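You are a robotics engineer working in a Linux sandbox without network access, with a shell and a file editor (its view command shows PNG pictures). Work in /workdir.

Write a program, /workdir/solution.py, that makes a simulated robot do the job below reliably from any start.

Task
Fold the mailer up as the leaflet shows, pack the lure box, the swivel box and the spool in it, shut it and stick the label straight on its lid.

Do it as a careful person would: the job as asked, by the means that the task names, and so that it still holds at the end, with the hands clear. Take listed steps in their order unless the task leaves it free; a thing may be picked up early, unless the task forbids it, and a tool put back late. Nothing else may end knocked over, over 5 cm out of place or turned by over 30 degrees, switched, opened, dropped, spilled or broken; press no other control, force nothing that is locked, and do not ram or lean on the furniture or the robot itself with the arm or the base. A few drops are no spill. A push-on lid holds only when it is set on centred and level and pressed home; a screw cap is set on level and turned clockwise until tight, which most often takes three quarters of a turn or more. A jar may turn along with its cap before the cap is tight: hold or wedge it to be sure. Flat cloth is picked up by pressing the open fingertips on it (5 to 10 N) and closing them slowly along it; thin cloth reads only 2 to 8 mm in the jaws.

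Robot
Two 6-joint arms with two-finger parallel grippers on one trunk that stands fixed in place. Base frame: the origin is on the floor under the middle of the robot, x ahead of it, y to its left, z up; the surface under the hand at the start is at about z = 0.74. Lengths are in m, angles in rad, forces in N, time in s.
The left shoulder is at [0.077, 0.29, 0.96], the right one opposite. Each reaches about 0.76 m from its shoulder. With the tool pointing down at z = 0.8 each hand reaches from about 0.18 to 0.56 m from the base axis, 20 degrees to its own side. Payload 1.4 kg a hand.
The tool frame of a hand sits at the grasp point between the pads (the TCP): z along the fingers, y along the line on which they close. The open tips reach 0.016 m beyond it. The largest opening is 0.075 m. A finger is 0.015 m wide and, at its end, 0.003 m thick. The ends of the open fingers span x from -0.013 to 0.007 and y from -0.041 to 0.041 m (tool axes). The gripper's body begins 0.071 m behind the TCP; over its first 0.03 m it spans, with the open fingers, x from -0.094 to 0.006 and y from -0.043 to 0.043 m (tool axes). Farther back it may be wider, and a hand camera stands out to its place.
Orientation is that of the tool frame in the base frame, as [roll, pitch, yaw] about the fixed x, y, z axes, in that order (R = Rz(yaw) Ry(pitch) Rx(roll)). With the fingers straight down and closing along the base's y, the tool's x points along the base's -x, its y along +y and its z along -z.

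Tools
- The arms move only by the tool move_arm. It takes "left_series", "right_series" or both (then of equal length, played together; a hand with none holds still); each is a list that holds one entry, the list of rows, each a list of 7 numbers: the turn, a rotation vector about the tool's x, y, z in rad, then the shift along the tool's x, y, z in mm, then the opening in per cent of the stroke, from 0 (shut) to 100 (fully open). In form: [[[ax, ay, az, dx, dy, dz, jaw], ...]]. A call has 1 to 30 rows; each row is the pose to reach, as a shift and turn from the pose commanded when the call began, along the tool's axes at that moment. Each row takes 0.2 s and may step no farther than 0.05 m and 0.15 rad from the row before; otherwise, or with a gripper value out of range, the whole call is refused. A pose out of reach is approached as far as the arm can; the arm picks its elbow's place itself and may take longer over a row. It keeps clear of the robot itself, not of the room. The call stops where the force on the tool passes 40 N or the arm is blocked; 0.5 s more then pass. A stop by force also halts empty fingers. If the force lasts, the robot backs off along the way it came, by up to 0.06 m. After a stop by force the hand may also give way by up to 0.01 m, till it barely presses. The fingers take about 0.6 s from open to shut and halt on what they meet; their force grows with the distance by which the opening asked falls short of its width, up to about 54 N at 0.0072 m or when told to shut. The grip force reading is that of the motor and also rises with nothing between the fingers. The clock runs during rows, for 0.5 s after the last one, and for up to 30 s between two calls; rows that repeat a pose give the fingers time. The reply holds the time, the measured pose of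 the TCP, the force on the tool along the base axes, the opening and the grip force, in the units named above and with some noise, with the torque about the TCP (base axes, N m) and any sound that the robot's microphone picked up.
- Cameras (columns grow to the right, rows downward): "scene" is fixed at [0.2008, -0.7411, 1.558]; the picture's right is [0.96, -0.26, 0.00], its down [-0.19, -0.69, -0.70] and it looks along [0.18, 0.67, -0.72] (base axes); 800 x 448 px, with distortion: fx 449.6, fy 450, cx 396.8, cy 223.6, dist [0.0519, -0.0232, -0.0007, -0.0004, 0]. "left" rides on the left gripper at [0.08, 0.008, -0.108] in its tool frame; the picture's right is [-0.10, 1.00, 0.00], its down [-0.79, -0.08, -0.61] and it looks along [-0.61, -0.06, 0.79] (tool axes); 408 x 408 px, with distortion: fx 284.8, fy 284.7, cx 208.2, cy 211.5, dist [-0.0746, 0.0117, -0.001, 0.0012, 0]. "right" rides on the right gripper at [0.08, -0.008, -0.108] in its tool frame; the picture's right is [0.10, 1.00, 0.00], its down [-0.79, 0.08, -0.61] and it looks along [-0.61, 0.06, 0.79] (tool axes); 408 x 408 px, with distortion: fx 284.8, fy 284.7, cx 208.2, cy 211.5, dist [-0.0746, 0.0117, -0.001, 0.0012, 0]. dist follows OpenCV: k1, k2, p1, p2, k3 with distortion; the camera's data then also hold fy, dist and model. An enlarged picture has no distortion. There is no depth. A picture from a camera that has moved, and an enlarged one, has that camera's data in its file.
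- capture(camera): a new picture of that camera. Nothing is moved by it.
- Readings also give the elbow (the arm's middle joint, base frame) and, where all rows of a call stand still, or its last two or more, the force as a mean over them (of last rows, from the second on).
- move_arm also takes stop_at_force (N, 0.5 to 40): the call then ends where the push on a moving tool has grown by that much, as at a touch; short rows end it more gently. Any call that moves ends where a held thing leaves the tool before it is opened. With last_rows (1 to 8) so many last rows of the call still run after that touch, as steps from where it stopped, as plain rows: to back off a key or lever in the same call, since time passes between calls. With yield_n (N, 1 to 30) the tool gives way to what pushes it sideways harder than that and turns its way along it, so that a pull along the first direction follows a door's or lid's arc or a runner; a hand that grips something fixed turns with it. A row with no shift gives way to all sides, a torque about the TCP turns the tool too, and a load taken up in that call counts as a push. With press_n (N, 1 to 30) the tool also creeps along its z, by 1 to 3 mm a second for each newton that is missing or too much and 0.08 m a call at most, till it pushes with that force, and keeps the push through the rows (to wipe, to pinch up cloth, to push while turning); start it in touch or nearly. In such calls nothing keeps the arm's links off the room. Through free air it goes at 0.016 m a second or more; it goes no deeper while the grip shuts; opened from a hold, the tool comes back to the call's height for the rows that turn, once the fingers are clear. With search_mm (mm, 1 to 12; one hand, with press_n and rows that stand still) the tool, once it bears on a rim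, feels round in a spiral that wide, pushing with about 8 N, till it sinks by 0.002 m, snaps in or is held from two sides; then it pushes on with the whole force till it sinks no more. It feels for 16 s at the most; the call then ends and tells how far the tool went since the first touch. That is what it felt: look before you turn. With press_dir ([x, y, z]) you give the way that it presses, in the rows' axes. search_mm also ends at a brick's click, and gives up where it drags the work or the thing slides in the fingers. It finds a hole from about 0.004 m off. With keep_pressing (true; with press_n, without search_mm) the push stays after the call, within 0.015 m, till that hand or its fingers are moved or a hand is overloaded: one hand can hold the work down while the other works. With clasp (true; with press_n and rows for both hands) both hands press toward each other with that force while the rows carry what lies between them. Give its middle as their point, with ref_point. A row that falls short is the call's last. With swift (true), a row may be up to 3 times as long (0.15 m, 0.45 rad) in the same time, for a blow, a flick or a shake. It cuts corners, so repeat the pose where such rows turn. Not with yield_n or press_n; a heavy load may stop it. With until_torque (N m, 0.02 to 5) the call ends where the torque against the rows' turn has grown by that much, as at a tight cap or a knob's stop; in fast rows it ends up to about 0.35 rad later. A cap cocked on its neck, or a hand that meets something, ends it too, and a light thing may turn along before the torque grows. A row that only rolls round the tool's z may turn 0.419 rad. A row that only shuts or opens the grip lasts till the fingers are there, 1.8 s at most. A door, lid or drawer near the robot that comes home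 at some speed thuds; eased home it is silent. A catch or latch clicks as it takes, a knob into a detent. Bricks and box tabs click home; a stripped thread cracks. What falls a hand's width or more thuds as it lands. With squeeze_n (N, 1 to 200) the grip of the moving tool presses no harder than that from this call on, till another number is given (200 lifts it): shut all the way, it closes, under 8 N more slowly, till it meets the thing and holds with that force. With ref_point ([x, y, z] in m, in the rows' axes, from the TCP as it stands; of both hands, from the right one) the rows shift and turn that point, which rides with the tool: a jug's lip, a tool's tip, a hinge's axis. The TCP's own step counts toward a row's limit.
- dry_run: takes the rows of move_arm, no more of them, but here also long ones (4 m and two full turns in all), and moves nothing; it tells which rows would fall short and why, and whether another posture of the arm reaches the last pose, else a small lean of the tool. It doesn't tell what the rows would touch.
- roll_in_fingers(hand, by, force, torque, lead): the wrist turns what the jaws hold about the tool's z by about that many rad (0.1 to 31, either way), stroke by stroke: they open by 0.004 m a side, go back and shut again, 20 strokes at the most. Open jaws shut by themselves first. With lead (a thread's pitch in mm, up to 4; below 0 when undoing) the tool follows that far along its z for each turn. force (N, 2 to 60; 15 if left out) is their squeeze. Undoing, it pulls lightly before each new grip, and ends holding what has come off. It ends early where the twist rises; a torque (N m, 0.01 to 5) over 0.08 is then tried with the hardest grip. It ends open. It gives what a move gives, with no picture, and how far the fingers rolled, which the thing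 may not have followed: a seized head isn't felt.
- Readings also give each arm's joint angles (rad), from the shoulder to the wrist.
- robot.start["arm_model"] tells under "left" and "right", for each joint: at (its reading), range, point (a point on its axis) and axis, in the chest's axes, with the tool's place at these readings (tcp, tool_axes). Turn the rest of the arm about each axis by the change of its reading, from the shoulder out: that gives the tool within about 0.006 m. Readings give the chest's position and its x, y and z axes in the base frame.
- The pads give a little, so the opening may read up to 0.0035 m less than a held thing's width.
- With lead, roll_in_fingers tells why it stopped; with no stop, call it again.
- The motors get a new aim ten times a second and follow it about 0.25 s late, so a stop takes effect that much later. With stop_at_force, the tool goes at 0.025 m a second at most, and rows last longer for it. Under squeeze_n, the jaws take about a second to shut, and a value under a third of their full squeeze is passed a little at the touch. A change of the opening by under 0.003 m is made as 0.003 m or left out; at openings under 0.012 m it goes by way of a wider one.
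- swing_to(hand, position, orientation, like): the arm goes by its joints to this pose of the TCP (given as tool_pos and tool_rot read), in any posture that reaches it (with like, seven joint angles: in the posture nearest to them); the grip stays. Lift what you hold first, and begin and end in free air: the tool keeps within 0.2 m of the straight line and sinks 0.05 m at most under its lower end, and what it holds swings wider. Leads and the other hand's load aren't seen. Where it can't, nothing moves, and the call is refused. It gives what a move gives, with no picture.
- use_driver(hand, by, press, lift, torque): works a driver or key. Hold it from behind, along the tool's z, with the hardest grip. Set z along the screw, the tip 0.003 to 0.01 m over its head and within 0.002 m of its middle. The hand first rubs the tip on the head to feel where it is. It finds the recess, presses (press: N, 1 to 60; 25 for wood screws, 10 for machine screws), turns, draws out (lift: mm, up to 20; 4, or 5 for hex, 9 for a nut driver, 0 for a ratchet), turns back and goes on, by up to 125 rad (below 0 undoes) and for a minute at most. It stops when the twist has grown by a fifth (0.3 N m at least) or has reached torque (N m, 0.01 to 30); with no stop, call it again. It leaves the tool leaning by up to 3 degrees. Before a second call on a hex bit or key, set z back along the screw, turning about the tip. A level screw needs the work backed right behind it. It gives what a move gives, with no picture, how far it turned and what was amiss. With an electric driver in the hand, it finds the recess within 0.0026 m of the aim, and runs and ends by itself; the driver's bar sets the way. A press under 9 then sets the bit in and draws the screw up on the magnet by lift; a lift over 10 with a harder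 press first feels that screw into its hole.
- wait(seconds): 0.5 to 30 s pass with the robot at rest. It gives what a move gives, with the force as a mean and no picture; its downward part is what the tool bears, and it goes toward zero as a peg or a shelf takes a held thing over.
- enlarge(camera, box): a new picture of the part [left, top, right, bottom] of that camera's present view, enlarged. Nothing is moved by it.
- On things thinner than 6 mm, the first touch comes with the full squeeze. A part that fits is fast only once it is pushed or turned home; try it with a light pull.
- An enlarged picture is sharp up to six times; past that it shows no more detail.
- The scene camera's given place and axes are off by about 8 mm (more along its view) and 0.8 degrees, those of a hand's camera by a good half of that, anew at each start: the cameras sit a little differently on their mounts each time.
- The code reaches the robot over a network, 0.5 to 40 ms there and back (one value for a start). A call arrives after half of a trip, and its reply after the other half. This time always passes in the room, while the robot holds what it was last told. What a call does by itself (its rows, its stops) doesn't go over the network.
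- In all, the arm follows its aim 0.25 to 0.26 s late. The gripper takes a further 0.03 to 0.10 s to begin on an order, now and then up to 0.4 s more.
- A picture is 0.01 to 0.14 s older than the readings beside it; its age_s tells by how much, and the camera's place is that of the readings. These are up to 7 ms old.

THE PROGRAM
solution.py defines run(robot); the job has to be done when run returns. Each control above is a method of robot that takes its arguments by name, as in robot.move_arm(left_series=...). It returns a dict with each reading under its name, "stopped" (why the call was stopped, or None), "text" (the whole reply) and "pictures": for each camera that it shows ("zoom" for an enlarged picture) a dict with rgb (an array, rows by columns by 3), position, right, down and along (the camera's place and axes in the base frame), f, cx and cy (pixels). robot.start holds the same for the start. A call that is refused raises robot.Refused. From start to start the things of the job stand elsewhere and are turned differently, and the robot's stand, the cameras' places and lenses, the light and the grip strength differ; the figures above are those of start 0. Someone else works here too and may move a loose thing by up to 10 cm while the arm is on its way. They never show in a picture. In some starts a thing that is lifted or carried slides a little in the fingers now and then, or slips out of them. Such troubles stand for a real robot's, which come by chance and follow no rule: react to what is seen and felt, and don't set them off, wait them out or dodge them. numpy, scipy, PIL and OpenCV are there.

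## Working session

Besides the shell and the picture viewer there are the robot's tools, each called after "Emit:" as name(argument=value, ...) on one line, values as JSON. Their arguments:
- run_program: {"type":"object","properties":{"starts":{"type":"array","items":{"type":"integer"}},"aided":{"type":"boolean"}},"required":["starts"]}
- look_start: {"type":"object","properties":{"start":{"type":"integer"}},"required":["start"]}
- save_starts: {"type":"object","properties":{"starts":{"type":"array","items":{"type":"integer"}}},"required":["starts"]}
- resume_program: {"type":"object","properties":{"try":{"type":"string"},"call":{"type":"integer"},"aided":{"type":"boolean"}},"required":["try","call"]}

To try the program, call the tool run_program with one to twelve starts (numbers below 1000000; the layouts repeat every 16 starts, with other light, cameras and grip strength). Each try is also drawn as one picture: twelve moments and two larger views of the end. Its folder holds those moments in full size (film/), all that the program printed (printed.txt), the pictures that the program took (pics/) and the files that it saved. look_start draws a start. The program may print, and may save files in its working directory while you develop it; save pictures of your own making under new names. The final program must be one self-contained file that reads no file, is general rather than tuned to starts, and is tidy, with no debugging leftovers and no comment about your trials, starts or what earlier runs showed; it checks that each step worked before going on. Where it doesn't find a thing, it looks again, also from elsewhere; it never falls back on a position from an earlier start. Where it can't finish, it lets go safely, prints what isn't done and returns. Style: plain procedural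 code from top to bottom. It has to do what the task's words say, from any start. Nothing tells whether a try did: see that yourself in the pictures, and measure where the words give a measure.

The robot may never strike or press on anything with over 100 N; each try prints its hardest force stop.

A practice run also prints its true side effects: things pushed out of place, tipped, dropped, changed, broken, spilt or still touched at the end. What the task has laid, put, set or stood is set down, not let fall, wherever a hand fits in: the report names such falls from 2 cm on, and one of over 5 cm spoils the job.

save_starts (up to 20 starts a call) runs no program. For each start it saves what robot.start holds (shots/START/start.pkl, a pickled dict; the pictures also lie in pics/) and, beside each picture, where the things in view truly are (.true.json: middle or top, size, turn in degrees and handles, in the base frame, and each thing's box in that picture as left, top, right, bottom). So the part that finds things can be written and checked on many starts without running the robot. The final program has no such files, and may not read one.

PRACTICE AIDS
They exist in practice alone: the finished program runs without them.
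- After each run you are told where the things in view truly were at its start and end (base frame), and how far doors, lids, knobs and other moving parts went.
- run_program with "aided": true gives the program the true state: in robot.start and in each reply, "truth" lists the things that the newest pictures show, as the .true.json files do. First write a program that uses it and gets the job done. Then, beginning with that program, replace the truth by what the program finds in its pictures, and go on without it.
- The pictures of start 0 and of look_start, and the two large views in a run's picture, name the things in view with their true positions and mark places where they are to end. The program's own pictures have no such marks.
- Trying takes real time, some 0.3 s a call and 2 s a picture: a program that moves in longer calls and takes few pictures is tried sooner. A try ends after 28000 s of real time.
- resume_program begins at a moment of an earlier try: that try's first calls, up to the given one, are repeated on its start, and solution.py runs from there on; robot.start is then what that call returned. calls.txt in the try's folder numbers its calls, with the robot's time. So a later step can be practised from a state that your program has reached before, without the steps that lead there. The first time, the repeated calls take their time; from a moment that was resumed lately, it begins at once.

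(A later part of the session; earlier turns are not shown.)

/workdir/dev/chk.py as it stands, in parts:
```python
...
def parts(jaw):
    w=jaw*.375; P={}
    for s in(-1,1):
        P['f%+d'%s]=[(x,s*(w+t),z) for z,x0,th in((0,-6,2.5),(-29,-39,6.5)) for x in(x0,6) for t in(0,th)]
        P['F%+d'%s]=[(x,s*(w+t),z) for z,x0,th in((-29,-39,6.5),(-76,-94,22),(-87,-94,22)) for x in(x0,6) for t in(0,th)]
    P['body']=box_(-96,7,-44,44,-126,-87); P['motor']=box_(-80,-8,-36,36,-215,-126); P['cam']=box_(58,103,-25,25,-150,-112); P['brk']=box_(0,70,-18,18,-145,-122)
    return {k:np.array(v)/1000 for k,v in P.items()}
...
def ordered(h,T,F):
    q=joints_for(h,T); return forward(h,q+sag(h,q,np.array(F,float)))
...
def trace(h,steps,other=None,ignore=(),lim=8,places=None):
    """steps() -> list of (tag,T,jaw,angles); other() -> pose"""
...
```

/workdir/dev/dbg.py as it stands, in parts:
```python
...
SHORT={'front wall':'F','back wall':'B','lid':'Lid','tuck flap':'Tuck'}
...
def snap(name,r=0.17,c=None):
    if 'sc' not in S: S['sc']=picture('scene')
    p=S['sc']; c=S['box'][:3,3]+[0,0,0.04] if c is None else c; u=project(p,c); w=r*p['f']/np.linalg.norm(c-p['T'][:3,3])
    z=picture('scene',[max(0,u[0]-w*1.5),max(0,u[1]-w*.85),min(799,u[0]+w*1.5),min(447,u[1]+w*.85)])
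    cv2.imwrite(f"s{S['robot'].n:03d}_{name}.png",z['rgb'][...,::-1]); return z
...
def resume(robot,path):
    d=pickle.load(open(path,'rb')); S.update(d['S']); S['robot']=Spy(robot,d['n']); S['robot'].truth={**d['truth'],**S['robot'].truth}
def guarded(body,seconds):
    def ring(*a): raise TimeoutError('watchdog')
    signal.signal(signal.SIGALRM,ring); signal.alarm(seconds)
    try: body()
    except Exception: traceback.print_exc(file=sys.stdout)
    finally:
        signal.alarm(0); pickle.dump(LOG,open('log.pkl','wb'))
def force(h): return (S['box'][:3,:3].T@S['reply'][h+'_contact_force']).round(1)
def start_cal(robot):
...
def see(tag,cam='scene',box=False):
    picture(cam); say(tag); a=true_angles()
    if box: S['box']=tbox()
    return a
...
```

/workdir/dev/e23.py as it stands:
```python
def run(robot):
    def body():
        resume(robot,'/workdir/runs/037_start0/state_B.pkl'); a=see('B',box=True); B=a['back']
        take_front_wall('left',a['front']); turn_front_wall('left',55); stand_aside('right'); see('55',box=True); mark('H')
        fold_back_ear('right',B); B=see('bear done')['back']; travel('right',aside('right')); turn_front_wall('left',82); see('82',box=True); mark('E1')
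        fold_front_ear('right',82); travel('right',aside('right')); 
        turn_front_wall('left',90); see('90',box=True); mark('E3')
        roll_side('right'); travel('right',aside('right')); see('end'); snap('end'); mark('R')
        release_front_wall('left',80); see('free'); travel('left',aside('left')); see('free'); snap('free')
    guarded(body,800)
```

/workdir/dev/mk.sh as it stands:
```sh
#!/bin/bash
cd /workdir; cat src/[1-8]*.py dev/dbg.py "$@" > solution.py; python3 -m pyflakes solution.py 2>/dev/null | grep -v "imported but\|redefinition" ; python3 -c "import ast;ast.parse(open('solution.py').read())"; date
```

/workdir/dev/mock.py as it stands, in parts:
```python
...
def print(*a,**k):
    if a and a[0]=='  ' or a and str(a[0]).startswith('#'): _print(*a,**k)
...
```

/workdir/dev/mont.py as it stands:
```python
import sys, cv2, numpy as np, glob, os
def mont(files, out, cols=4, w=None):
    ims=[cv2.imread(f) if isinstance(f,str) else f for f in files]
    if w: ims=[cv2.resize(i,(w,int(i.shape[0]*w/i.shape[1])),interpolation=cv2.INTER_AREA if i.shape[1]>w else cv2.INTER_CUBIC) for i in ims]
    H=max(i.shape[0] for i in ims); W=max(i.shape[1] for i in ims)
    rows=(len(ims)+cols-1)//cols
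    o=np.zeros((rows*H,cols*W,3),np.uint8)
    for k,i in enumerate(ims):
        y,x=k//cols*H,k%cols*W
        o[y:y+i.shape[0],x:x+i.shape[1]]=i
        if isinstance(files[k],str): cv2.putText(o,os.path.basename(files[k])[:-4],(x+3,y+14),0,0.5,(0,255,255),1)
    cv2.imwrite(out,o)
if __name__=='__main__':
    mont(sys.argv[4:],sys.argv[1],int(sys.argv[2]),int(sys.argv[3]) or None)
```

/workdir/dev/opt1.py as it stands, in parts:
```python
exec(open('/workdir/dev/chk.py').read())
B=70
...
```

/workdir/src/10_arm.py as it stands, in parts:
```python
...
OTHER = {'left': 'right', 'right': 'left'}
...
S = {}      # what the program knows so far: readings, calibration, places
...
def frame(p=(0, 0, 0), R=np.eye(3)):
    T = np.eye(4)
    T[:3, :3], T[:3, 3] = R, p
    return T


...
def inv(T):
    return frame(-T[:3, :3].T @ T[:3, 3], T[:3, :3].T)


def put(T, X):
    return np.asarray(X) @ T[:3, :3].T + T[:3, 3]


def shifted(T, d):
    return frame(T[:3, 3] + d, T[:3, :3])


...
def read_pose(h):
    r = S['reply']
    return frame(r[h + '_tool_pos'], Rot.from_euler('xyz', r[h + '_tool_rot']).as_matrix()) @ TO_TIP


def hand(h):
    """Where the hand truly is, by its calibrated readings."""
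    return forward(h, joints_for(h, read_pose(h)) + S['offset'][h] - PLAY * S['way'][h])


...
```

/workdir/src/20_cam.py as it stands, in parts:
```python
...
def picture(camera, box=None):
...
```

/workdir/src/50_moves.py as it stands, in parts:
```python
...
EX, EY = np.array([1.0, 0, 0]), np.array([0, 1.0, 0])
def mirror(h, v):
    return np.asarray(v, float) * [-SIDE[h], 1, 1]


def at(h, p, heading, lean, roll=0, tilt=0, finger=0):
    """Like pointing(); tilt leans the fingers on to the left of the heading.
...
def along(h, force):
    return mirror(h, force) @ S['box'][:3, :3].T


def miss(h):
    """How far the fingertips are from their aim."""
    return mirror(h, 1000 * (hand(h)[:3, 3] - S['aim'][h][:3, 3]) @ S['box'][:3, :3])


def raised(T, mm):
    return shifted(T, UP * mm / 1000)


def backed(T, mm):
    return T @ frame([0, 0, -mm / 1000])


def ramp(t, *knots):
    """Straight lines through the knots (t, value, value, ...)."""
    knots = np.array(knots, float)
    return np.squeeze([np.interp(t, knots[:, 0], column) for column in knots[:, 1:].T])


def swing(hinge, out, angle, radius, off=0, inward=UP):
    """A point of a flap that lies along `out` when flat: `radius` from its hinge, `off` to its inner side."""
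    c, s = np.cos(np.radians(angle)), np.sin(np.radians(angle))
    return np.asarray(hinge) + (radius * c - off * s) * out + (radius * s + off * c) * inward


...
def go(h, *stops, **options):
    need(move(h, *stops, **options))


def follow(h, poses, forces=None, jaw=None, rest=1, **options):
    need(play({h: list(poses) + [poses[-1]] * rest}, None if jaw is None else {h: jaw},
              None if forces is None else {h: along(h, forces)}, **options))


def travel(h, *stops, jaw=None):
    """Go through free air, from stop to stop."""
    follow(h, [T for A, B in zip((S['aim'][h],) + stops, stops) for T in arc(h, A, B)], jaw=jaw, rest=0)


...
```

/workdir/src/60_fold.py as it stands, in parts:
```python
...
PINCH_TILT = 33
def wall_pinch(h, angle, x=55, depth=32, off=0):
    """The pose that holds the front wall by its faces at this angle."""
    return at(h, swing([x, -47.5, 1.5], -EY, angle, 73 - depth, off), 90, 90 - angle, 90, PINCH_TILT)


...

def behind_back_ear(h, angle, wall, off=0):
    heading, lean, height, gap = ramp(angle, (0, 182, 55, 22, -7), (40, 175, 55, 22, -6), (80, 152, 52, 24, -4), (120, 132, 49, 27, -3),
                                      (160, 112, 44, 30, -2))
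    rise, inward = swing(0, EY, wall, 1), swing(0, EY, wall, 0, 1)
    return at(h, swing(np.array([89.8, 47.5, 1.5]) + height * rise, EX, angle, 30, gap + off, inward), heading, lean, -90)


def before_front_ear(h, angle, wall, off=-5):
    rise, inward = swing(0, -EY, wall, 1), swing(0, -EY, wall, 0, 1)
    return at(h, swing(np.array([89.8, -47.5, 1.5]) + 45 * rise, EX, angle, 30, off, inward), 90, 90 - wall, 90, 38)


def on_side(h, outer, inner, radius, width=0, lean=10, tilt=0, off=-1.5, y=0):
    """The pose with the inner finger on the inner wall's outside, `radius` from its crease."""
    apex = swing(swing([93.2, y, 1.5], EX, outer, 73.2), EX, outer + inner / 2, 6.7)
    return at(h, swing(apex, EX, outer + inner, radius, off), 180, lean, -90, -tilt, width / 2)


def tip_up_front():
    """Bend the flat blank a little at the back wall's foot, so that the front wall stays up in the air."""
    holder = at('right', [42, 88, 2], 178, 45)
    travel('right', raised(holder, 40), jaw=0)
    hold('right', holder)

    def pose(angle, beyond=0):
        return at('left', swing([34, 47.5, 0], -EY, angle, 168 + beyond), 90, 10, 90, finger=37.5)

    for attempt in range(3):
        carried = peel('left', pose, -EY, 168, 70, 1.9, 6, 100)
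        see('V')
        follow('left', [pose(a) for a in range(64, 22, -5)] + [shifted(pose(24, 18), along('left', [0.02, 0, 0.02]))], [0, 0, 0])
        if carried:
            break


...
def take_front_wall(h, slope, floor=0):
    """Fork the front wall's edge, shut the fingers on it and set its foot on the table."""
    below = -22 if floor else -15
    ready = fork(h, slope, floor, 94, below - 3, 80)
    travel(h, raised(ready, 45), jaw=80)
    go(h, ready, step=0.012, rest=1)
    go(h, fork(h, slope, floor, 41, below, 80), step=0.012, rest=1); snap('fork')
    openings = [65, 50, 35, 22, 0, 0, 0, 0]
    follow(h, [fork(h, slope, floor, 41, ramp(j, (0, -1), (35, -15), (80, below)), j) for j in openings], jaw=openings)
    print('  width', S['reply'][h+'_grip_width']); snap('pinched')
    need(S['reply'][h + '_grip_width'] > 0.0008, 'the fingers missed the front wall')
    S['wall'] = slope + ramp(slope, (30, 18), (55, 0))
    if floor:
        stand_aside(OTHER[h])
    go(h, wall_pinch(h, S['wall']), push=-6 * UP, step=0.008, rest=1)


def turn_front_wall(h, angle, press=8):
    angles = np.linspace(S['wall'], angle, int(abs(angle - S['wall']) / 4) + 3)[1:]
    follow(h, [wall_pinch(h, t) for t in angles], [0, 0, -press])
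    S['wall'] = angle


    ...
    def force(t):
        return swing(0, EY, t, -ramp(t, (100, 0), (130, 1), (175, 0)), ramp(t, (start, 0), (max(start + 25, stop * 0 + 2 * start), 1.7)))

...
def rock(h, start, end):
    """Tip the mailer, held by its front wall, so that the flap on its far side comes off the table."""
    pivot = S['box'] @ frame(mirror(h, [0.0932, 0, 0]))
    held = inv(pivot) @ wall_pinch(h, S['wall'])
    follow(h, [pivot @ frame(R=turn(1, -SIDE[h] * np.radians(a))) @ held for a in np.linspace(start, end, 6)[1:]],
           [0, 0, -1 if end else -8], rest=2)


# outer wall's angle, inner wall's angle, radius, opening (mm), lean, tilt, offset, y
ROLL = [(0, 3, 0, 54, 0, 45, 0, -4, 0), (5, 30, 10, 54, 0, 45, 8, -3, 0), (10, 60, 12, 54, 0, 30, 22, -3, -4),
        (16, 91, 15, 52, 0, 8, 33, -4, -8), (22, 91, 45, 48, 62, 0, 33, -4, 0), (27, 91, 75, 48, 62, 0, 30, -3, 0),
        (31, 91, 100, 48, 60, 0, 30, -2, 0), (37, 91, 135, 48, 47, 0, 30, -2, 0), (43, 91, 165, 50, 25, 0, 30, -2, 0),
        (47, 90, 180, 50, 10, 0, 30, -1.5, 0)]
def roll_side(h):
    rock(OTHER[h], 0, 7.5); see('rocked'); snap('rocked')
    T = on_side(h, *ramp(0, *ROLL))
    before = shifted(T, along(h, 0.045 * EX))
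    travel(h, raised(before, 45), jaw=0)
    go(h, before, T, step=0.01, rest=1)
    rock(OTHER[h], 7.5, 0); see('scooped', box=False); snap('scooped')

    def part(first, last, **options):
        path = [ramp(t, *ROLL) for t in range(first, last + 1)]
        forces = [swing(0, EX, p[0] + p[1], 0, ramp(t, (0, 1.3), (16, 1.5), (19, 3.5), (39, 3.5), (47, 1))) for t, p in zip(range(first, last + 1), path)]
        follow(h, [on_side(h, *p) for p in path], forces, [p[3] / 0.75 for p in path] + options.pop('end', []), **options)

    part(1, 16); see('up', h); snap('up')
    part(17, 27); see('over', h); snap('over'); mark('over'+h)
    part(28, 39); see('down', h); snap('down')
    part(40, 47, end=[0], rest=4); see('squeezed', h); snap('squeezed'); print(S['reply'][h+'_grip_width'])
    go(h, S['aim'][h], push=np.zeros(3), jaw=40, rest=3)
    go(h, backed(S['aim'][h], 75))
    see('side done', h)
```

View /workdir/v/m.png

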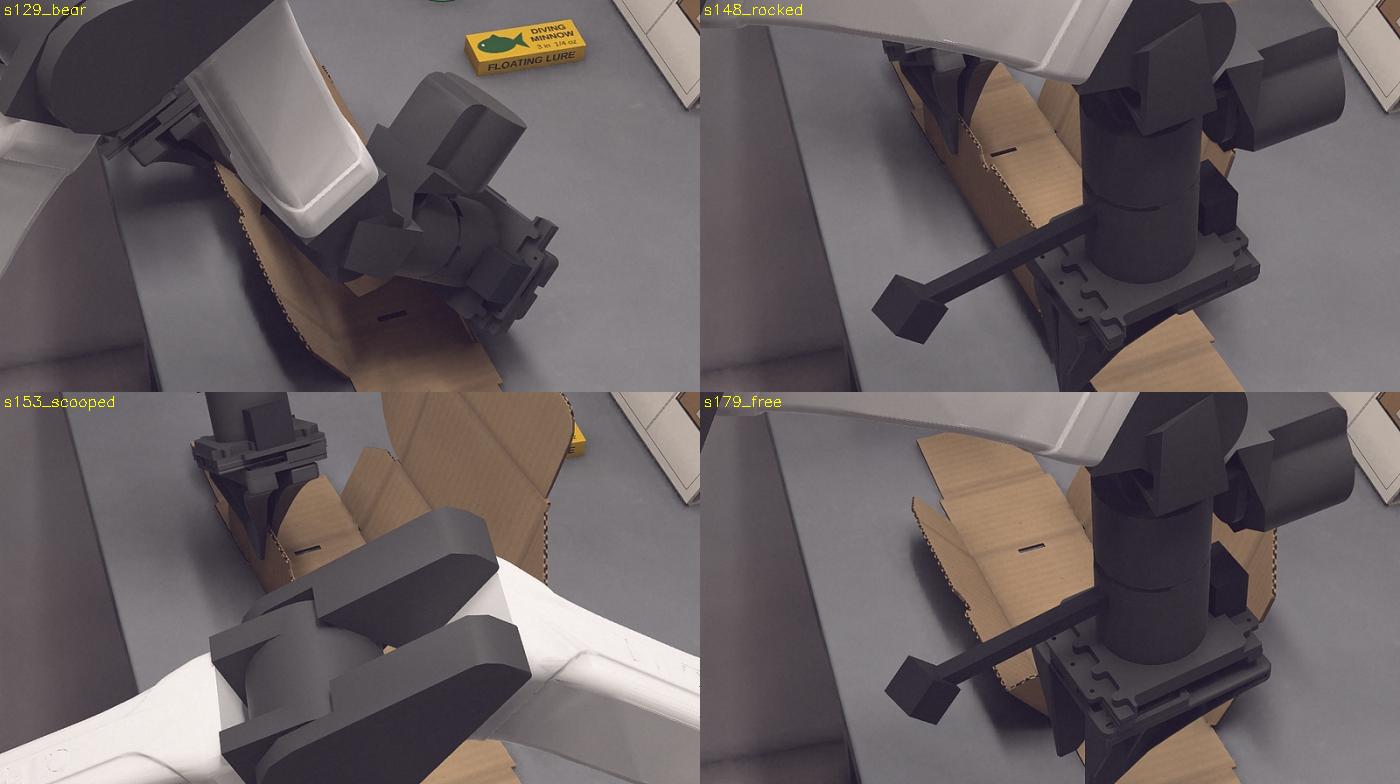

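```bash
cd /workdir; cat > dev/lg.py <<'E'
import pickle,sys
exec(open('/workdir/dev/chk.py').read())
def load(run,state):
    global L
    L={e['n']:e for e in pickle.load(open(f'/workdir/runs/{run}/log.pkl','rb'))}
    d=pickle.load(open(f'/workdir/runs/{state}','rb')); S.update(d['S'])
def show(h,ns):
    for n in ns:
        e=L[n]; M=S['box']
        if h+'_tool_pos' in e['r']:
            S['reply']=e['r']; print(n,e['name'],'at',(inv(M)@hand(h))[:3,3]*1000,'aim',(inv(M)@e['aim'][h])[:3,3]*1000,'w',e['r'][h+'_grip_width'],'F',M[:3,:3].T@e['r'][h+'_contact_force'],end=' ')
        else: print(n,e['name'],end=' ')
        T={t['name']:t for t in e['r'].get('truth',[])}
        print((put(inv(M),T['mailer']['centre'])*1000,T['mailer']['yaw']) if 'mailer' in T else '',' '.join(f"{v}={T['mailer '+k]['now']:.0f}" for k,v in SHORT.items() if 'mailer '+k in T and abs(T['mailer '+k]['now'])>1.5))
E
python3 - <<'E'
exec(open('/workdir/dev/lg.py').read())
load('038_start0','038_start0/state_H.pkl'); show('right',range(125,132))
load('038_start0','038_start0/state_E3.pkl'); show('right',range(146,156))
E
```

```text
125 move_arm at [172.3  80.   54.6] aim [167.8  65.2  64.1] w 0.0 F [-1.9 -2.3  0.3] (array([-3.4,  0.8,  1. ]), -85.0) F=55
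126 move_arm at [118.5  72.7  14.9] aim [119.8  74.7  15.2] w 0.0 F [ 0.4  4.  -3.1] (array([-3.4,  0.8,  1. ]), -85.0) F=55 B=70
127 move_arm at [70.2 73.4 50.4] aim [60.9 49.8 32.5] w 0.0 F [ 4.7 -4.3  4.4] (array([-3.5, -0.2,  1. ]), -85.0) F=55 B=112 Lid=10 rW=52
128 capture (array([-3.5, -0.2,  1. ]), -85.0) F=55 B=112 Lid=10 rW=52
129 enlarge (array([-3.5, -0.2,  1. ]), -85.0) F=55 B=112 Lid=10 rW=52
130 move_arm at [111.7  43.5  35.7] aim [108.   31.3  32.3] w 0.0 F [-0.9 -1.8  2.4] (array([-3.5, -0.2,  2. ]), -85.0) F=55 B=101 rbe=14 rW=24
131 move_arm at [155.6  20.3  70.3] aim [151.8  12.3  68.8] w 0.0 F [ 0.8  3.3 -0.8] (array([-1.7, -2.4,  1. ]), -86.0) F=55 rW=24
146 move_arm at [ 252.6 -108.9  158.8] aim [ 252.6 -108.6  160. ] w 0.0 F [-0.1 -0.1 -2.3] (array([-8.4,  1.5, 17. ]), -82.0) F=89 B=67 Lid=8 lO=3 lT=3 rfe=80
147 capture (array([-8.4,  1.5, 17. ]), -82.0) F=89 B=67 Lid=8 lO=3 lT=3 rfe=80
148 enlarge (array([-8.3,  2.5, 17. ]), -82.0) F=89 B=67 Lid=8 lO=3 lT=3 rfe=80
149 move_arm at [274.9  -1.4  44.7] aim [272.1   0.   49.5] w 0.0 F [-4.5 -7.1  0.8] (array([-7.1,  3.4, 18. ]), -82.0) F=89 B=67 lO=3 lT=3 rfe=80
150 move_arm at [261.4  11.2  33.7] aim [227.1  -0.    4.5] w 0.0 F [12.4  2.  11.5] (array([-7. ,  4.4, 18. ]), -82.0) F=88 B=67 lO=3 lT=3 rfe=80
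151 move_arm at [261.3  11.4  33.7] aim [227.1  -0.    4.5] w 0.0 F [12.3  2.3 11.2] (array([-6. ,  4.3,  1. ]), -82.0) F=89 B=67 rfe=80
152 capture (array([-6. ,  4.3,  1. ]), -82.0) F=89 B=67
153 enlarge (array([-6. ,  4.3,  1. ]), -82.0) F=89 B=67
154 move_arm at [ 68.2  -7.5 134. ] aim [ 80.4  -8.  132.4] w 0.0 F [ 0.8 -2.  -0.4] (array([-6. ,  4.3,  1. ]), -82.0) F=90 B=67 Lid=8 rfe=80 rW=24
155 capture (array([-6. ,  4.3,  1. ]), -82.0) F=90 B=67 Lid=8 rfe=80 rW=24
```

```bash
cd /workdir; cat > dev/e24.py <<'E'
def run(robot):
    def body():
        resume(robot,'/workdir/runs/038_start0/state_H.pkl'); h='right'; wall=70
        T = behind_back_ear(h, 0, wall, -14)
        travel(h, raised(backed(T, 60), 15), jaw=0)
        go(h, backed(T, 20), T, step=0.01)
        inward = swing(0, EY, wall, 0, 1)
        for k in range(6):
            angles = np.arange(0,17,8)+k*16
            follow(h, [behind_back_ear(h, e, wall) for e in angles], [swing(0, EX, e, 0, ramp(e, (0, 0.5), (20, 3.6)), inward) for e in angles])
            picture('right'); see(f'e{angles[-1]}'); print('   ',miss(h),force(h)); snap('e',0.12,put(S['box'],[0.12,0.06,0.06]))
    guarded(body,300)
E
dev/mk.sh dev/e24.py
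```

```text
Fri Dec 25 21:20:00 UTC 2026
```

Emit:
resume_program(try="038_start0", call=124, aided=true)

```text
start 0: the program ran to its end; ended at 235 s after 26 calls; force stops 0; side effects: tackle mailer front is still touched; tackle mailer right dust is still touched; tackle mailer right back ear is still touched; picture: runs/039_start0/film.png
truly, at the start (base frame, m): mailer middle [0.403, -0.021, 0.741], turned -100.0 degrees; lure box middle [0.64, 0.154, 0.748], turned 14.0 degrees; mailer inside top [0.407, -0.022, 0.743], turned -100.0 degrees; swivel box middle [0.357, 0.381, 0.748], turned -87.0 degrees; spool middle [0.608, 0.283, 0.748], turned -90.0 degrees; label middle [0.443, -0.424, 0.815], turned -69.0 degrees; mailer left front ear middle [0.34, 0.102, 0.741], turned to -0.0 degrees (shut 90.0, open 0.0); mailer right front ear middle [0.303, -0.116, 0.741], turned to -0.0 degrees (shut 90.0, open 0.0); mailer front wall middle [0.32, -0.007, 0.741], turned to -0.0 degrees (shut 90.0, open 0.0); mailer left outer wall middle [0.425, 0.107, 0.741], turned to -0.0 degrees (shut 90.0, open 0.0); mailer left wall top middle [0.432, 0.147, 0.741], turned to 0.0 degrees (shut 90.0, open 0.0); mailer left inner wall middle [0.438, 0.185, 0.741], turned to 0.0 degrees (shut 90.0, open 0.0); mailer right outer wall middle [0.381, -0.149, 0.741], turned to -0.0 degrees (shut 90.0, open 0.0); mailer right wall top middle [0.374, -0.188, 0.741], turned to 0.0 degrees (shut 90.0, open 0.0); mailer right inner wall middle [0.368, -0.227, 0.741], turned to 0.0 degrees (shut 90.0, open 0.0); mailer left back ear middle [0.503, 0.074, 0.741], turned to 0.0 degrees (shut 90.0, open 0.0)
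truly, at the end (base frame, m): mailer middle [0.438, 0.0, 0.741], turned -86.0 degrees; lure box middle [0.645, 0.169, 0.748], turned -1.0 degrees; mailer inside top [0.442, 0.0, 0.743], turned -86.0 degrees; swivel box middle [0.357, 0.381, 0.748], turned -87.0 degrees; spool middle [0.608, 0.283, 0.748], turned -90.0 degrees; label middle [0.443, -0.424, 0.815], turned -69.0 degrees; mailer right back ear middle [0.475, -0.109, 0.771], turned to 2.1 degrees (shut 90.0, open 0.0); mailer left front ear middle [0.363, 0.106, 0.77], turned to -0.0 degrees (shut 90.0, open 0.0); mailer right lid wing middle [0.427, -0.11, 0.838], turned to 0.9 degrees (shut 90.0, open 0.0); mailer front wall middle [0.37, -0.005, 0.771], turned to 55.5 degrees (shut 90.0, open 0.0); mailer right outer wall middle [0.447, -0.13, 0.742], turned to -0.0 degrees (shut 90.0, open 0.0); mailer back wall middle [0.467, 0.002, 0.773], turned to 120.6 degrees (shut 90.0, open 0.0); mailer left lid wing middle [0.412, 0.107, 0.838], turned to 0.9 degrees (shut 90.0, open 0.0); mailer right front ear middle [0.379, -0.115, 0.77], turned to 0.5 degrees (shut 90.0, open 0.0); mailer left outer wall middle [0.429, 0.13, 0.742], turned to 0.6 degrees (shut 90.0, open 0.0); mailer right wall top middle [0.45, -0.17, 0.742], turned to 1.1 degrees (shut 90.0, open 0.0)
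truly, parts that move: mailer left front ear turns from 90 (shut) to 0 (open) degrees: -0 at the start, -0 to -0 on the way, -0 at the end; mailer right front ear turns from 90 (shut) to 0 (open) degrees: -0 at the start, -0 to 0.5 on the way, 0.5 at the end; mailer front wall turns from 90 (shut) to 0 (open) degrees: -0 at the start, -0 to 55.5 on the way, 55.5 at the end; mailer left outer wall turns from 90 (shut) to 0 (open) degrees: -0 at the start, -0 to 0.6 on the way, 0.6 at the end; mailer left wall top turns from 90 (shut) to 0 (open) degrees: 0 at the start, 0 to 0 on the way, -0 at the end; mailer left inner wall turns from 90 (shut) to 0 (open) degrees: 0 at the start, 0 to 0 on the way, -0 at the end; mailer right outer wall turns from 90 (shut) to 0 (open) degrees: -0 at the start, -0.9 to -0 on the way, -0 at the end; mailer right wall top turns from 90 (shut) to 0 (open) degrees: 0 at the start, 0 to 1.2 on the way, 1.1 at the end
[129] e16: M(441,2,741,y-85,t0) F=55 B=77 Lid~=10 lbe~=-1 lW~=1 rbe=6 rT=1
    [-4.3 -6.3  4.6] [ 2.   7.7 -1.5]
[133] e32: M(441,2,741,y-85,t0) F=55 B=101 Lid~=10 lbe~=-1 lW~=1 rbe=12 rT=1
    [-7.4 -3.2  8.2] [ 2.6  7.5 -2.2]
[137] e48: M(439,0,742,y-85,t0) F=55 B=105 Lid~=10 lbe~=-1 lW~=1 rbe=10 rT=1
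    [-6.7  0.1  9.8] [ 1.9  6.5 -1.6]
[141] e64: M(439,0,742,y-85,t0) F=55 B=106 Lid~=10 lbe~=-1 lW~=1 rbe=10 rT=1
    [-3.   4.4  8.7] [ 3.3  6.  -1.5]
[145] e80: M(438,0,742,y-86,t0) F=55 B=119 Lid~=10 lbe~=-1 lW=1 rbe=4 rO=-1 rT=1
    [-8.8  1.1 10.3] [ 1.3  4.1 -1.7]
[149] e96: M(438,0,741,y-86,t0) F=56 B=121 Lid~=10 lbe~=-1 lW=1 rbe=2 rT=1 rW=1
    [-10.6   1.5  11.9] [ 0.3  4.2 -1.5]
```

```bash
cd /workdir
python3 - <<'E'
p='src/60_fold.py'; s=open(p).read()
a=s.index("def behind_back_ear"); b=s.index("def before_front_ear")
s=s[:a]+'''def behind_back_ear(h, angle, wall, off=0):
    heading, lean, height, radius, gap = ramp(angle, (0, 192, 50, 10, 33, -7), (40, 175, 50, 11, 32, -6), (80, 152, 47, 13, 30, -4),
                                              (120, 128, 40, 14, 30, -3), (160, 106, 35, 15, 30, -2))
    wall += 8 * np.cos(np.radians(angle))
    rise, inward = swing(0, EY, wall, 1), swing(0, EY, wall, 0, 1)
    return at(h, swing(np.array([89.8, 47.5, 1.5]) + height * rise, EX, angle, radius, gap + off, inward), heading, lean, -90)


'''+s[b:]
s=s.replace("T = behind_back_ear(h, 0, wall, -14)","T = behind_back_ear(h, 0, wall, -12)")
s=s.replace('''    return at(h, swing([x, -47.5, 1.5], -EY, angle, 73 - depth, off), 90, 90 - angle, 90, PINCH_TILT)''','''    return S['held'][h] @ inv(S['box']) @ at(h, swing([x, -47.5, 1.5], -EY, angle, 73 - depth, off), 90, 90 - angle, 90, PINCH_TILT)''')
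s=s.replace('''    S['wall'] = slope + ramp(slope, (30, 18), (55, 0))
''','''    S['wall'] = slope + ramp(slope, (30, 18), (55, 0))
    S.setdefault('held', {})[h] = S['box']
''')
s=s.replace("def turn_front_wall(h, angle, press=8)","def turn_front_wall(h, angle, press=13)").replace("[0, 0, -1 if end else -8]","[0, 0, -1 if end else -13]")
s=s.replace("pivot = S['box'] @ frame(mirror(h, [0.0932, 0, 0]))","pivot = S['held'][h] @ frame(mirror(h, [0.0932, 0, 0]))")
a=s.index("ROLL = ["); b=s.index("    part(1, 16)")
s=s[:a]+'''ROLL = [(0, 3, 2, 73.6, 0, 14, 15, -14, 0), (5, 28, 10, 68, 0, 16, 18, -12, 0), (10, 58, 12, 58, 0, 16, 26, -6, -4),
        (16, 91, 15, 52, 0, 8, 33, -4, -8), (22, 91, 45, 48, 62, 0, 33, -4, 0), (27, 91, 75, 48, 62, 0, 30, -3, 0),
        (31, 91, 100, 48, 60, 0, 30, -2, 0), (37, 91, 135, 48, 47, 0, 30, -2, 0), (43, 91, 165, 50, 25, 0, 30, -2, 0),
        (47, 90, 180, 50, 10, 0, 30, -1.5, 0)]


def roll_side(h):
    T = on_side(h, 7, 0, 73.6, 0, 14, 15, -14, 0)
    before = shifted(T, along(h, 0.016 * EX))
    travel(h, raised(before, 60), jaw=0)
    rock(OTHER[h], 0, 7); see('rocked')
    go(h, before, step=0.015, rest=1)
    go(h, T, step=0.004, push=along(h, -2 * EX), rest=2); see('bears'); print(miss(h))
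    rock(OTHER[h], 7, 0); see('scooped'); print(miss(h)); snap('scooped')

    def part(first, last, **options):
        path = [ramp(t, *ROLL) for t in range(first, last + 1)]
        forces = [swing(0, EX, p[0] + p[1], -ramp(t, (5, 2), (12, 0)), ramp(t, (0, 1.3), (16, 1.5), (19, 3.5), (39, 3.5), (47, 1))) for t, p in zip(range(first, last + 1), path)]
        follow(h, [on_side(h, *p) for p in path], forces, [p[3] / 0.75 for p in path] + options.pop('end', []), **options)

'''+s[b:]
s=s.replace("part(1, 16)","part(2, 16)")
open(p,'w').write(s)
E
python3 - <<'E'
exec(open('/workdir/dev/chk.py').read())
PLACES=((0.42,0.04),(0.46,0.03),(0.44,-0.01))
def wp(a): S['held']={'left':S['box']}; return ordered('left',wall_pinch('left',a),[0,0,-13])
trace('right',lambda:[(f'e{e}',behind_back_ear('right',e,70),0,{'front':55,'back':70+8*np.cos(np.radians(e)),'lid':10,('back ear',1):e}) for e in (0,20,40,60,80,100,120,140,168)],lambda:wp(55),lim=14)
def st():
    o=[]
    for t in (0,2,3,5,8,10,13,16):
        p=ramp(t,*ROLL); o.append((f't{t}',on_side('right',*p),p[3]/.75,{'front':90,'back':70,'lid':10,('back ear',1):90,('front ear',1):90,('outer',1):max(p[0],11),('top',1):p[1]/2,('inner',1):p[1]/2}))
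    return o
trace('right',st,lambda:wp(90),lim=12)
S['box']=np.eye(4); T=on_side('right', 7, 0, 73.6, 0, 14, 15, -14, 0); print(T[:3,3]*1000, np.vstack([put(T,v) for v in parts(0).values()]).max(0)*1000)
E
sed -i "s#runs/037_start0/state_B.pkl'); a=see('B',box=True); B=a\['back'\]#runs/038_start0/state_H.pkl'); B=70; S['held']={'left':S['box']}; turn_front_wall('left',55)#; /take_front_wall/d" dev/e23.py; cat dev/e23.py; dev/mk.sh dev/e23.py
```

```text
e0 room(-12, 3) ap99 x390 z23 q[54 40 -2] back_ear+1=f+1:-1 outer+1=f-1:4
e20 room(34, 3) ap99 x366 z26 q[33 40 10] back_ear+1=f+1:-1 outer+1=f-1:6
e40 room(39, 5) ap99 x341 z30 q[14 42 23] back_ear+1=f+1:-1 outer+1=f-1:8 wing+1=body:13
e60 room(44, 5) ap99 x312 z34 q[-4 49 40] back_ear+1=f+1:-1 outer+1=f-1:11 wing+1=body:10
e80 room(52, 5) ap99 x294 z38 q[-18  58  55] floor=f-1:14 back_ear+1=f+1:-1 outer+1=f-1:14 wing+1=body:11
e100 room(50, 6) ap99 x287 z42 q[-22  70  68] back_ear+1=f+1:-1
e120 room(37, 6) ap97 x294 z44 q[-20  82  81] back_ear+1=f+1:-1
e140 room(26, 6) ap81 x309 z43 q[-16  92  92] back=f+1:13 back_ear+1=f+1:-1
e168 room(14, 6) ap74 x323 z39 q[ -9 100 104] floor=f-1:10 back=f+1:3 back_ear+1=f+1:-0
t0 room(57, 3) ap99 x282 z22 q[11 79 11] inner+1=F+1:4
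t2 room(57, 3) ap99 x279 z53 q[15 78 12] inner+1=f+1:1
t3 room(57, 3) ap99 x278 z68 q[17 78 13] inner+1=f+1:2
t5 room(58, 3) ap99 x276 z95 q[20 78 15] inner+1=f+1:2
t8 room(57, 3) ap99 x265 z129 q[20 83 22] inner+1=f+1:-1
t10 room(57, 3) ap99 x258 z143 q[19 86 27] inner+1=f+1:-1
t13 room(60, 3) ap99 x250 z154 q[21 96 33] inner+1=f+1:0
t16 room(62, 3) ap98 x244 z152 q[ 22 105  37] inner+1=f+1:-1
[247.3   0.    6.3] [337.4  71.1 236.6]
def run(robot):
    def body():
        resume(robot,'/workdir/runs/038_start0/state_H.pkl'); B=70; S['held']={'left':S['box']}; turn_front_wall('left',55)
        fold_back_ear('right',B); B=see('bear done')['back']; travel('right',aside('right')); turn_front_wall('left',82); see('82',box=True); mark('E1')
        fold_front_ear('right',82); travel('right',aside('right')); 
        turn_front_wall('left',90); see('90',box=True); mark('E3')
        roll_side('right'); travel('right',aside('right')); see('end'); snap('end'); mark('R')
        release_front_wall('left',80); see('free'); travel('left',aside('left')); see('free'); snap('free')
    guarded(body,800)
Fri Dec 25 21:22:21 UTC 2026
```

```bash
cd /workdir; python3 - <<'E'
p='src/60_fold.py'; s=open(p).read()
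s=s.replace("(0, 192, 50, 10, 33, -7), (40, 175, 50, 11, 32, -6), (80, 152, 47, 13, 30, -4)","(0, 183, 52, 10, 33, -7), (40, 174, 53, 11, 32, -6), (80, 152, 50, 13, 30, -4)").replace("(160, 106, 35, 15, 30, -2)","(160, 110, 36, 15, 30, -2)")
a=s.index("def on_side"); b=s.index("def tip_up_front")
s=s[:a]+'''def on_side(h, outer, inner, radius, depth, width, lean, tilt, off):
    """The pose with the inner finger, `depth` from its tip, on the inner wall's outside, `radius` from its crease."""
    apex = swing(swing([93.2, -0.3 * depth, 1.5], EX, outer, 73.2), EX, outer + inner / 2, 6.7)
    T = at(h, swing(apex, EX, outer + inner, radius, off), 180, lean, -90, -tilt, width / 2 + 0.23 * depth)
    return backed(T, -depth)


'''+s[b:]
a=s.index("# outer wall's angle"); b=s.index("    def part(")
s=s[:a]+'''# Rolling a side over, as on_side's figures from row to row.
ROLL = [(0, 13, 5, 73, 26, 0, 14, 15, 0), (4, 32, 12, 73, 26, 0, 16, 18, 0), (9, 60, 13, 73, 26, 0, 16, 26, 0),
        (12, 75, 14, 50, 0, 0, 12, 30, -4), (16, 91, 15, 50, 0, 0, 8, 33, -4), (22, 91, 45, 48, 0, 62, 0, 33, -4),
        (27, 91, 75, 48, 0, 62, 0, 30, -3), (31, 91, 100, 48, 0, 60, 0, 30, -2), (37, 91, 135, 48, 0, 47, 0, 30, -2),
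        (43, 91, 165, 50, 0, 25, 0, 30, -2), (47, 90, 180, 50, 0, 10, 0, 30, -1.5)]


def roll_side(h):
    T = on_side(h, *ramp(0, *ROLL))
    before = shifted(T, along(h, 0.018 * EX))
    travel(h, raised(before, 60), jaw=0)
    rock(OTHER[h], 0, 7); see('rocked')
    go(h, before, step=0.015, rest=1)
    go(h, T, step=0.004, push=along(h, -2 * EX), rest=2); see('bears'); print(miss(h))
    rock(OTHER[h], 7, 0); see('scooped'); print(miss(h)); snap('scooped')

'''+s[b:]
s=s.replace("[p[3] / 0.75 for p in path] + options","[p[4] / 0.75 for p in path] + options").replace("part(2, 16)","part(1, 16)")
open(p,'w').write(s)
E
python3 - <<'E'
exec(open('/workdir/dev/chk.py').read())
PLACES=((0.42,0.04),(0.46,0.03),(0.44,-0.01))
def wp(a): S['held']={'left':S['box']}; return ordered('left',wall_pinch('left',a),[0,0,-13])
trace('right',lambda:[(f'e{e}',behind_back_ear('right',e,70),0,{'front':55,'back':70+8*np.cos(np.radians(e)),'lid':10,('back ear',1):e}) for e in (0,60,80,168)],lambda:wp(55),lim=14)
def st():
    o=[]
    for t in (0,2,4,7,9,10,11,12,16):
        p=ramp(t,*ROLL); o.append((f't{t}',on_side('right',*p),p[4]/.75,{'front':90,'back':70,'lid':10,('back ear',1):90,('front ear',1):90,('outer',1):p[0],('top',1):p[1]/2,('inner',1):p[1]/2}))
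    return o
trace('right',st,lambda:wp(90),lim=12)
E
dev/mk.sh dev/e23.py
```

```text
e0 room(28, 3) ap99 x377 z23 q[34 38 10] back_ear+1=f+1:-2 outer+1=f-1:4
e60 room(41, 5) ap99 x310 z33 q[-9 47 41] back_ear+1=f+1:-1 outer+1=f-1:11 wing+1=body:14
e80 room(49, 5) ap99 x292 z37 q[-23  56  56] floor=f-1:13 back_ear+1=f+1:-1 outer+1=f-1:14
e168 room(18, 6) ap76 x324 z38 q[-12  97 100] floor=f-1:10 back=f+1:3 back_ear+1=f+1:-0
t0 room(58, 3) ap99 x281 z41 q[14 79 12] inner+1=f+1:-0
t2 room(58, 3) ap99 x278 z68 q[17 79 14] inner+1=f+1:-0
t4 room(58, 3) ap99 x276 z93 q[20 79 17] inner+1=f+1:-1
t7 room(58, 3) ap99 x269 z123 q[19 83 23] inner+1=f+1:-1
t9 room(59, 3) ap99 x265 z137 q[18 87 27] inner+1=f+1:-2
t10 room(60, 3) ap99 x262 z143 q[19 90 29] inner+1=f+1:-2
t11 room(60, 3) ap99 x259 z146 q[19 93 31] inner+1=f+1:-1
t12 room(60, 3) ap99 x256 z149 q[20 96 33] inner+1=f+1:-0
t16 room(64, 3) ap96 x252 z150 q[ 22 104  37] inner+1=f+1:-1
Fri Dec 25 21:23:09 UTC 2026
```

Emit:
resume_program(try="038_start0", call=124, aided=true)

```text
start 0: the program ran to its end; ended at 297 s after 57 calls; force stops 0; side effects: none; picture: runs/040_start0/film.png
truly, at the start (base frame, m): mailer middle [0.403, -0.021, 0.741], turned -100.0 degrees; lure box middle [0.64, 0.154, 0.748], turned 14.0 degrees; mailer inside top [0.407, -0.022, 0.743], turned -100.0 degrees; swivel box middle [0.357, 0.381, 0.748], turned -87.0 degrees; spool middle [0.608, 0.283, 0.748], turned -90.0 degrees; label middle [0.443, -0.424, 0.815], turned -69.0 degrees; mailer left front ear middle [0.34, 0.102, 0.741], turned to -0.0 degrees (shut 90.0, open 0.0); mailer right front ear middle [0.303, -0.116, 0.741], turned to -0.0 degrees (shut 90.0, open 0.0); mailer front wall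 middle [0.32, -0.007, 0.741], turned to -0.0 degrees (shut 90.0, open 0.0); mailer left outer wall middle [0.425, 0.107, 0.741], turned to -0.0 degrees (shut 90.0, open 0.0); mailer left wall top middle [0.432, 0.147, 0.741], turned to 0.0 degrees (shut 90.0, open 0.0); mailer left inner wall middle [0.438, 0.185, 0.741], turned to 0.0 degrees (shut 90.0, open 0.0); mailer right outer wall middle [0.381, -0.149, 0.741], turned to -0.0 degrees (shut 90.0, open 0.0); mailer right wall top middle [0.374, -0.188, 0.741], turned to 0.0 degrees (shut 90.0, open 0.0); mailer right inner wall middle [0.368, -0.227, 0.741], turned to 0.0 degrees (shut 90.0, open 0.0); mailer left back ear middle [0.503, 0.074, 0.741], turned to 0.0 degrees (shut 90.0, open 0.0)
truly, at the end (base frame, m): mailer middle [0.454, 0.003, 0.752], turned -85.0 degrees; lure box middle [0.645, 0.169, 0.748], turned -1.0 degrees; mailer inside top [0.459, 0.004, 0.752], turned -85.0 degrees; spool middle [0.608, 0.283, 0.748], turned -90.0 degrees; label middle [0.443, -0.424, 0.815], turned -69.0 degrees; mailer left inner wall middle [0.438, 0.212, 0.754], turned to 0.9 degrees (shut 90.0, open 0.0); mailer left front ear middle [0.393, 0.11, 0.796], turned to 0.0 degrees (shut 90.0, open 0.0); mailer left wall top middle [0.441, 0.173, 0.752], turned to 1.1 degrees (shut 90.0, open 0.0); mailer right front ear middle [0.429, -0.089, 0.8], turned to 89.1 degrees (shut 90.0, open 0.0); mailer right wall top middle [0.477, -0.086, 0.824], turned to 78.1 degrees (shut 90.0, open 0.0); mailer left outer wall middle [0.444, 0.133, 0.752], turned to 0.3 degrees (shut 90.0, open 0.0); mailer right outer wall middle [0.47, -0.089, 0.787], turned to 89.3 degrees (shut 90.0, open 0.0); label feeder middle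 [0.49, -0.406, 0.777], turned -69.0 degrees; mailer right inner wall middle [0.47, -0.082, 0.79], turned to 101.2 degrees (shut 90.0, open 0.0); mailer left back ear middle [0.526, 0.12, 0.746], turned to 1.4 degrees (shut 90.0, open 0.0); mailer front wall middle [0.401, -0.001, 0.798], turned to 67.1 degrees (shut 90.0, open 0.0)
truly, parts that move: mailer left front ear turns from 90 (shut) to 0 (open) degrees: -0 at the start, -0 to 0.1 on the way, 0 at the end; mailer right front ear turns from 90 (shut) to 0 (open) degrees: -0 at the start, -0 to 167.2 on the way, 89.1 at the end; mailer front wall turns from 90 (shut) to 0 (open) degrees: -0 at the start, -0 to 90.9 on the way, 67.1 at the end; mailer left outer wall turns from 90 (shut) to 0 (open) degrees: -0 at the start, -0 to 3.3 on the way, 0.3 at the end; mailer left wall top turns from 90 (shut) to 0 (open) degrees: 0 at the start, 0 to 2 on the way, 1.1 at the end; mailer left inner wall turns from 90 (shut) to 0 (open) degrees: 0 at the start, 0 to 0.9 on the way, 0.9 at the end; mailer right outer wall turns from 90 (shut) to 0 (open) degrees: -0 at the start, -0 to 90.3 on the way, 89.3 at the end; mailer right wall top turns from 90 (shut) to 0 (open) degrees: 0 at the start, 0 to 96.7 on the way, 78.1 at the end
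[129] back ear top: M(440,3,741,y-84,t0) F=54 B=2 Lid=9 lbe~=-1 lW~=1 rbe=137 rT=1
[133] bear done: M(440,3,741,y-84,t0) F=54 B~=15 Lid~=9 lbe~=-1 lW~=1 rbe=55 rT=1
[136] 82: M(439,3,741,y-84,t0) F=82 B=16 Lid~=9 lW~=1 rbe~=55 rT=1
== mark E1 136
[140] front ear top: M(438,2,741,y-85,t0) F=82 B=16 Lid~=9 lW~=1 rfe=167 rbe=55 rT=1
[146] 90: M(438,2,741,y-85,t0) F=90 B=16 Lid~=9 lW=1 rfe=91 rbe~=55 rT~=1
== mark E3 146
[149] rocked: M(442,6,756,y-84,t6) F=88 B=17 Lid~=9 lbe=1 lO=3 lT=2 lI=1 lW~=1 rfe=91 rbe~=55 rT=1
[152] bears: M(445,9,757,y-84,t6) F=88 B=17 Lid~=9 lbe=1 lO=3 lT=2 lI=1 lW~=1 rfe~=91 rbe~=55 rO=1 rT=1
[-0.   3.7  1.9]
[154] scooped: M(445,10,741,y-84,t0) F=90 B=17 Lid~=9 lbe=1 lT=1 lI~=1 lW~=1 rfe=91 rbe~=55 rO=11 rT=7 rI=6
[-5.9  3.4  2.5]
[157] up: M(445,9,741,y-84,t0) F=90 B=17 Lid~=9 lbe=1 lT~=1 lI~=1 lW~=1 rfe=91 rbe=90 rO=90 rT=9 rI=7
[160] over: M(445,9,741,y-84,t0) F=90 B~=17 Lid~=9 lbe=1 lT=1 lI~=1 lW~=1 rfe=91 rbe=87 rO=88 rT=69 rI=13
== mark overright 161
[163] down: M(445,9,741,y-84,t0) F=90 B~=17 Lid~=9 lbe=1 lT=1 lI~=1 lW~=1 rfe=89 rbe=89 rO=89 rT=97 rI=66
[166] squeezed: M(445,8,742,y-84,t0) F=90 B=17 Lid~=9 lbe~=1 lT=1 lI~=1 lW~=1 rfe=89 rbe=89 rO=90 rT=72 rI=108
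0.0085
[170] side done: M(445,8,741,y-84,t0) F=89 B~=17 Lid~=9 lbe=1 lT=1 lI~=1 lW~=1 rfe=89 rbe=89 rO=90 rT=76 rI=103
[172] end: M(445,8,741,y-84,t0) F=89 B=17 Lid~=9 lbe=1 lT=1 lI=1 lW~=1 rfe=89 rbe~=89 rO=90 rT=76 rI=103
== mark R 173
[178] free: M(454,3,752,y-85,t12) F=67 B=18 Lid~=9 lbe=1 lT=1 lI=1 lW~=1 rfe=89 rbe~=89 rO=89 rT=78 rI=101
[180] free: M(454,3,752,y-85,t12) F=67 B~=18 Lid~=9 lbe=1 lT=1 lI=1 lW~=1 rfe=89 rbe~=89 rO=89 rT=78 rI=101
```

```bash
cd /workdir; python3 dev/mont.py v/m.png 2 700 runs/040_start0/s*_bear.png runs/040_start0/s*_down.png runs/040_start0/s*_free.png runs/040_start0/film/11*.png; grep -i "click\|sound" -r runs/040_start0/printed.txt | head; python3 - <<'E'
import pickle
L=pickle.load(open('/workdir/runs/040_start0/log.pkl','rb'))
for e in L:
    if 160<e['n']<170 and e['name']=='move_arm': print(e['n'],[k for k in e['r'] if 'sound' in k], e['r']['text'][:200].replace('\n',' | '), '...', e['r']['text'][-250:].replace('\n',' | '))
E
```

```text
162 [] time: 280.6 | left_tool_pos: [0.3881, 0.0697, 0.786] | left_tool_rot: [3.131, 0.531, 1.651] | left_contact_force: [0.3, 4.9, 14.0] | left_wrist_torque: [-0.53, -0.17, -0.04] | left_grip_width: 0.0021 | left_grip_ ...  1.916, 0.162, 1.862, 0.398] | right_elbow: [0.196, -0.206, 1.1799] | right joints allow a turn about the tool's z of: [1.571, -2.443] | chest position: [-0.0002, 0.0001, 0.9601] | chest axes: [[1.0, 0.0, 0.0002], [0.0, 1.0, -0.0001], [-0.0002, 0.0001, 1.0]]
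165 [] time: 283.6 | left_tool_pos: [0.3878, 0.0688, 0.7861] | left_tool_rot: [3.129, 0.529, 1.647] | left_contact_force: [0.4, 3.6, 13.8] | left_mean force: [-0.43, 3.34, 14.46] | left_wrist_torque: [-0.42, -0.28, 0. ... 0, 1.939, 0.122, 1.813, 0.37] | right_elbow: [0.196, -0.21, 1.1821] | right joints allow a turn about the tool's z of: [1.745, -2.443] | chest position: [-0.0002, 0.0001, 0.9601] | chest axes: [[1.0, 0.0, 0.0003], [0.0, 1.0, -0.0001], [-0.0003, 0.0001, 1.0]]
168 [] time: 285.0 | left_tool_pos: [0.3878, 0.0687, 0.7861] | left_tool_rot: [3.129, 0.529, 1.647] | left_contact_force: [-0.3, 4.2, 14.3] | left_wrist_torque: [-0.44, -0.24, 0.0] | left_grip_width: 0.0021 | left_grip_ ... 0, 1.943, 0.091, 1.813, 0.379] | right_elbow: [0.1958, -0.2088, 1.182] | right joints allow a turn about the tool's z of: [1.571, -2.443] | chest position: [-0.0002, 0.0, 0.9601] | chest axes: [[1.0, 0.0, 0.0002], [0.0, 1.0, -0.0001], [-0.0002, 0.0001, 1.0]]
169 [] time: 286.3 | left_tool_pos: [0.3878, 0.0687, 0.7861] | left_tool_rot: [3.129, 0.529, 1.647] | left_contact_force: [0.5, 2.3, 13.7] | left_wrist_torque: [-0.47, -0.19, -0.05] | left_grip_width: 0.0021 | left_grip ... 34, 0.0, 2.016, 0.262, 1.848, 0.419] | right_elbow: [0.1469, -0.2361, 1.2091] | right joints allow a turn about the tool's z of: [1.571, -2.618] | chest position: [-0.0002, 0.0, 0.9601] | chest axes: [[1.0, 0.0, 0.0002], [0.0, 1.0, 0.0], [-0.0002, 0.0, 1.0]]
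```

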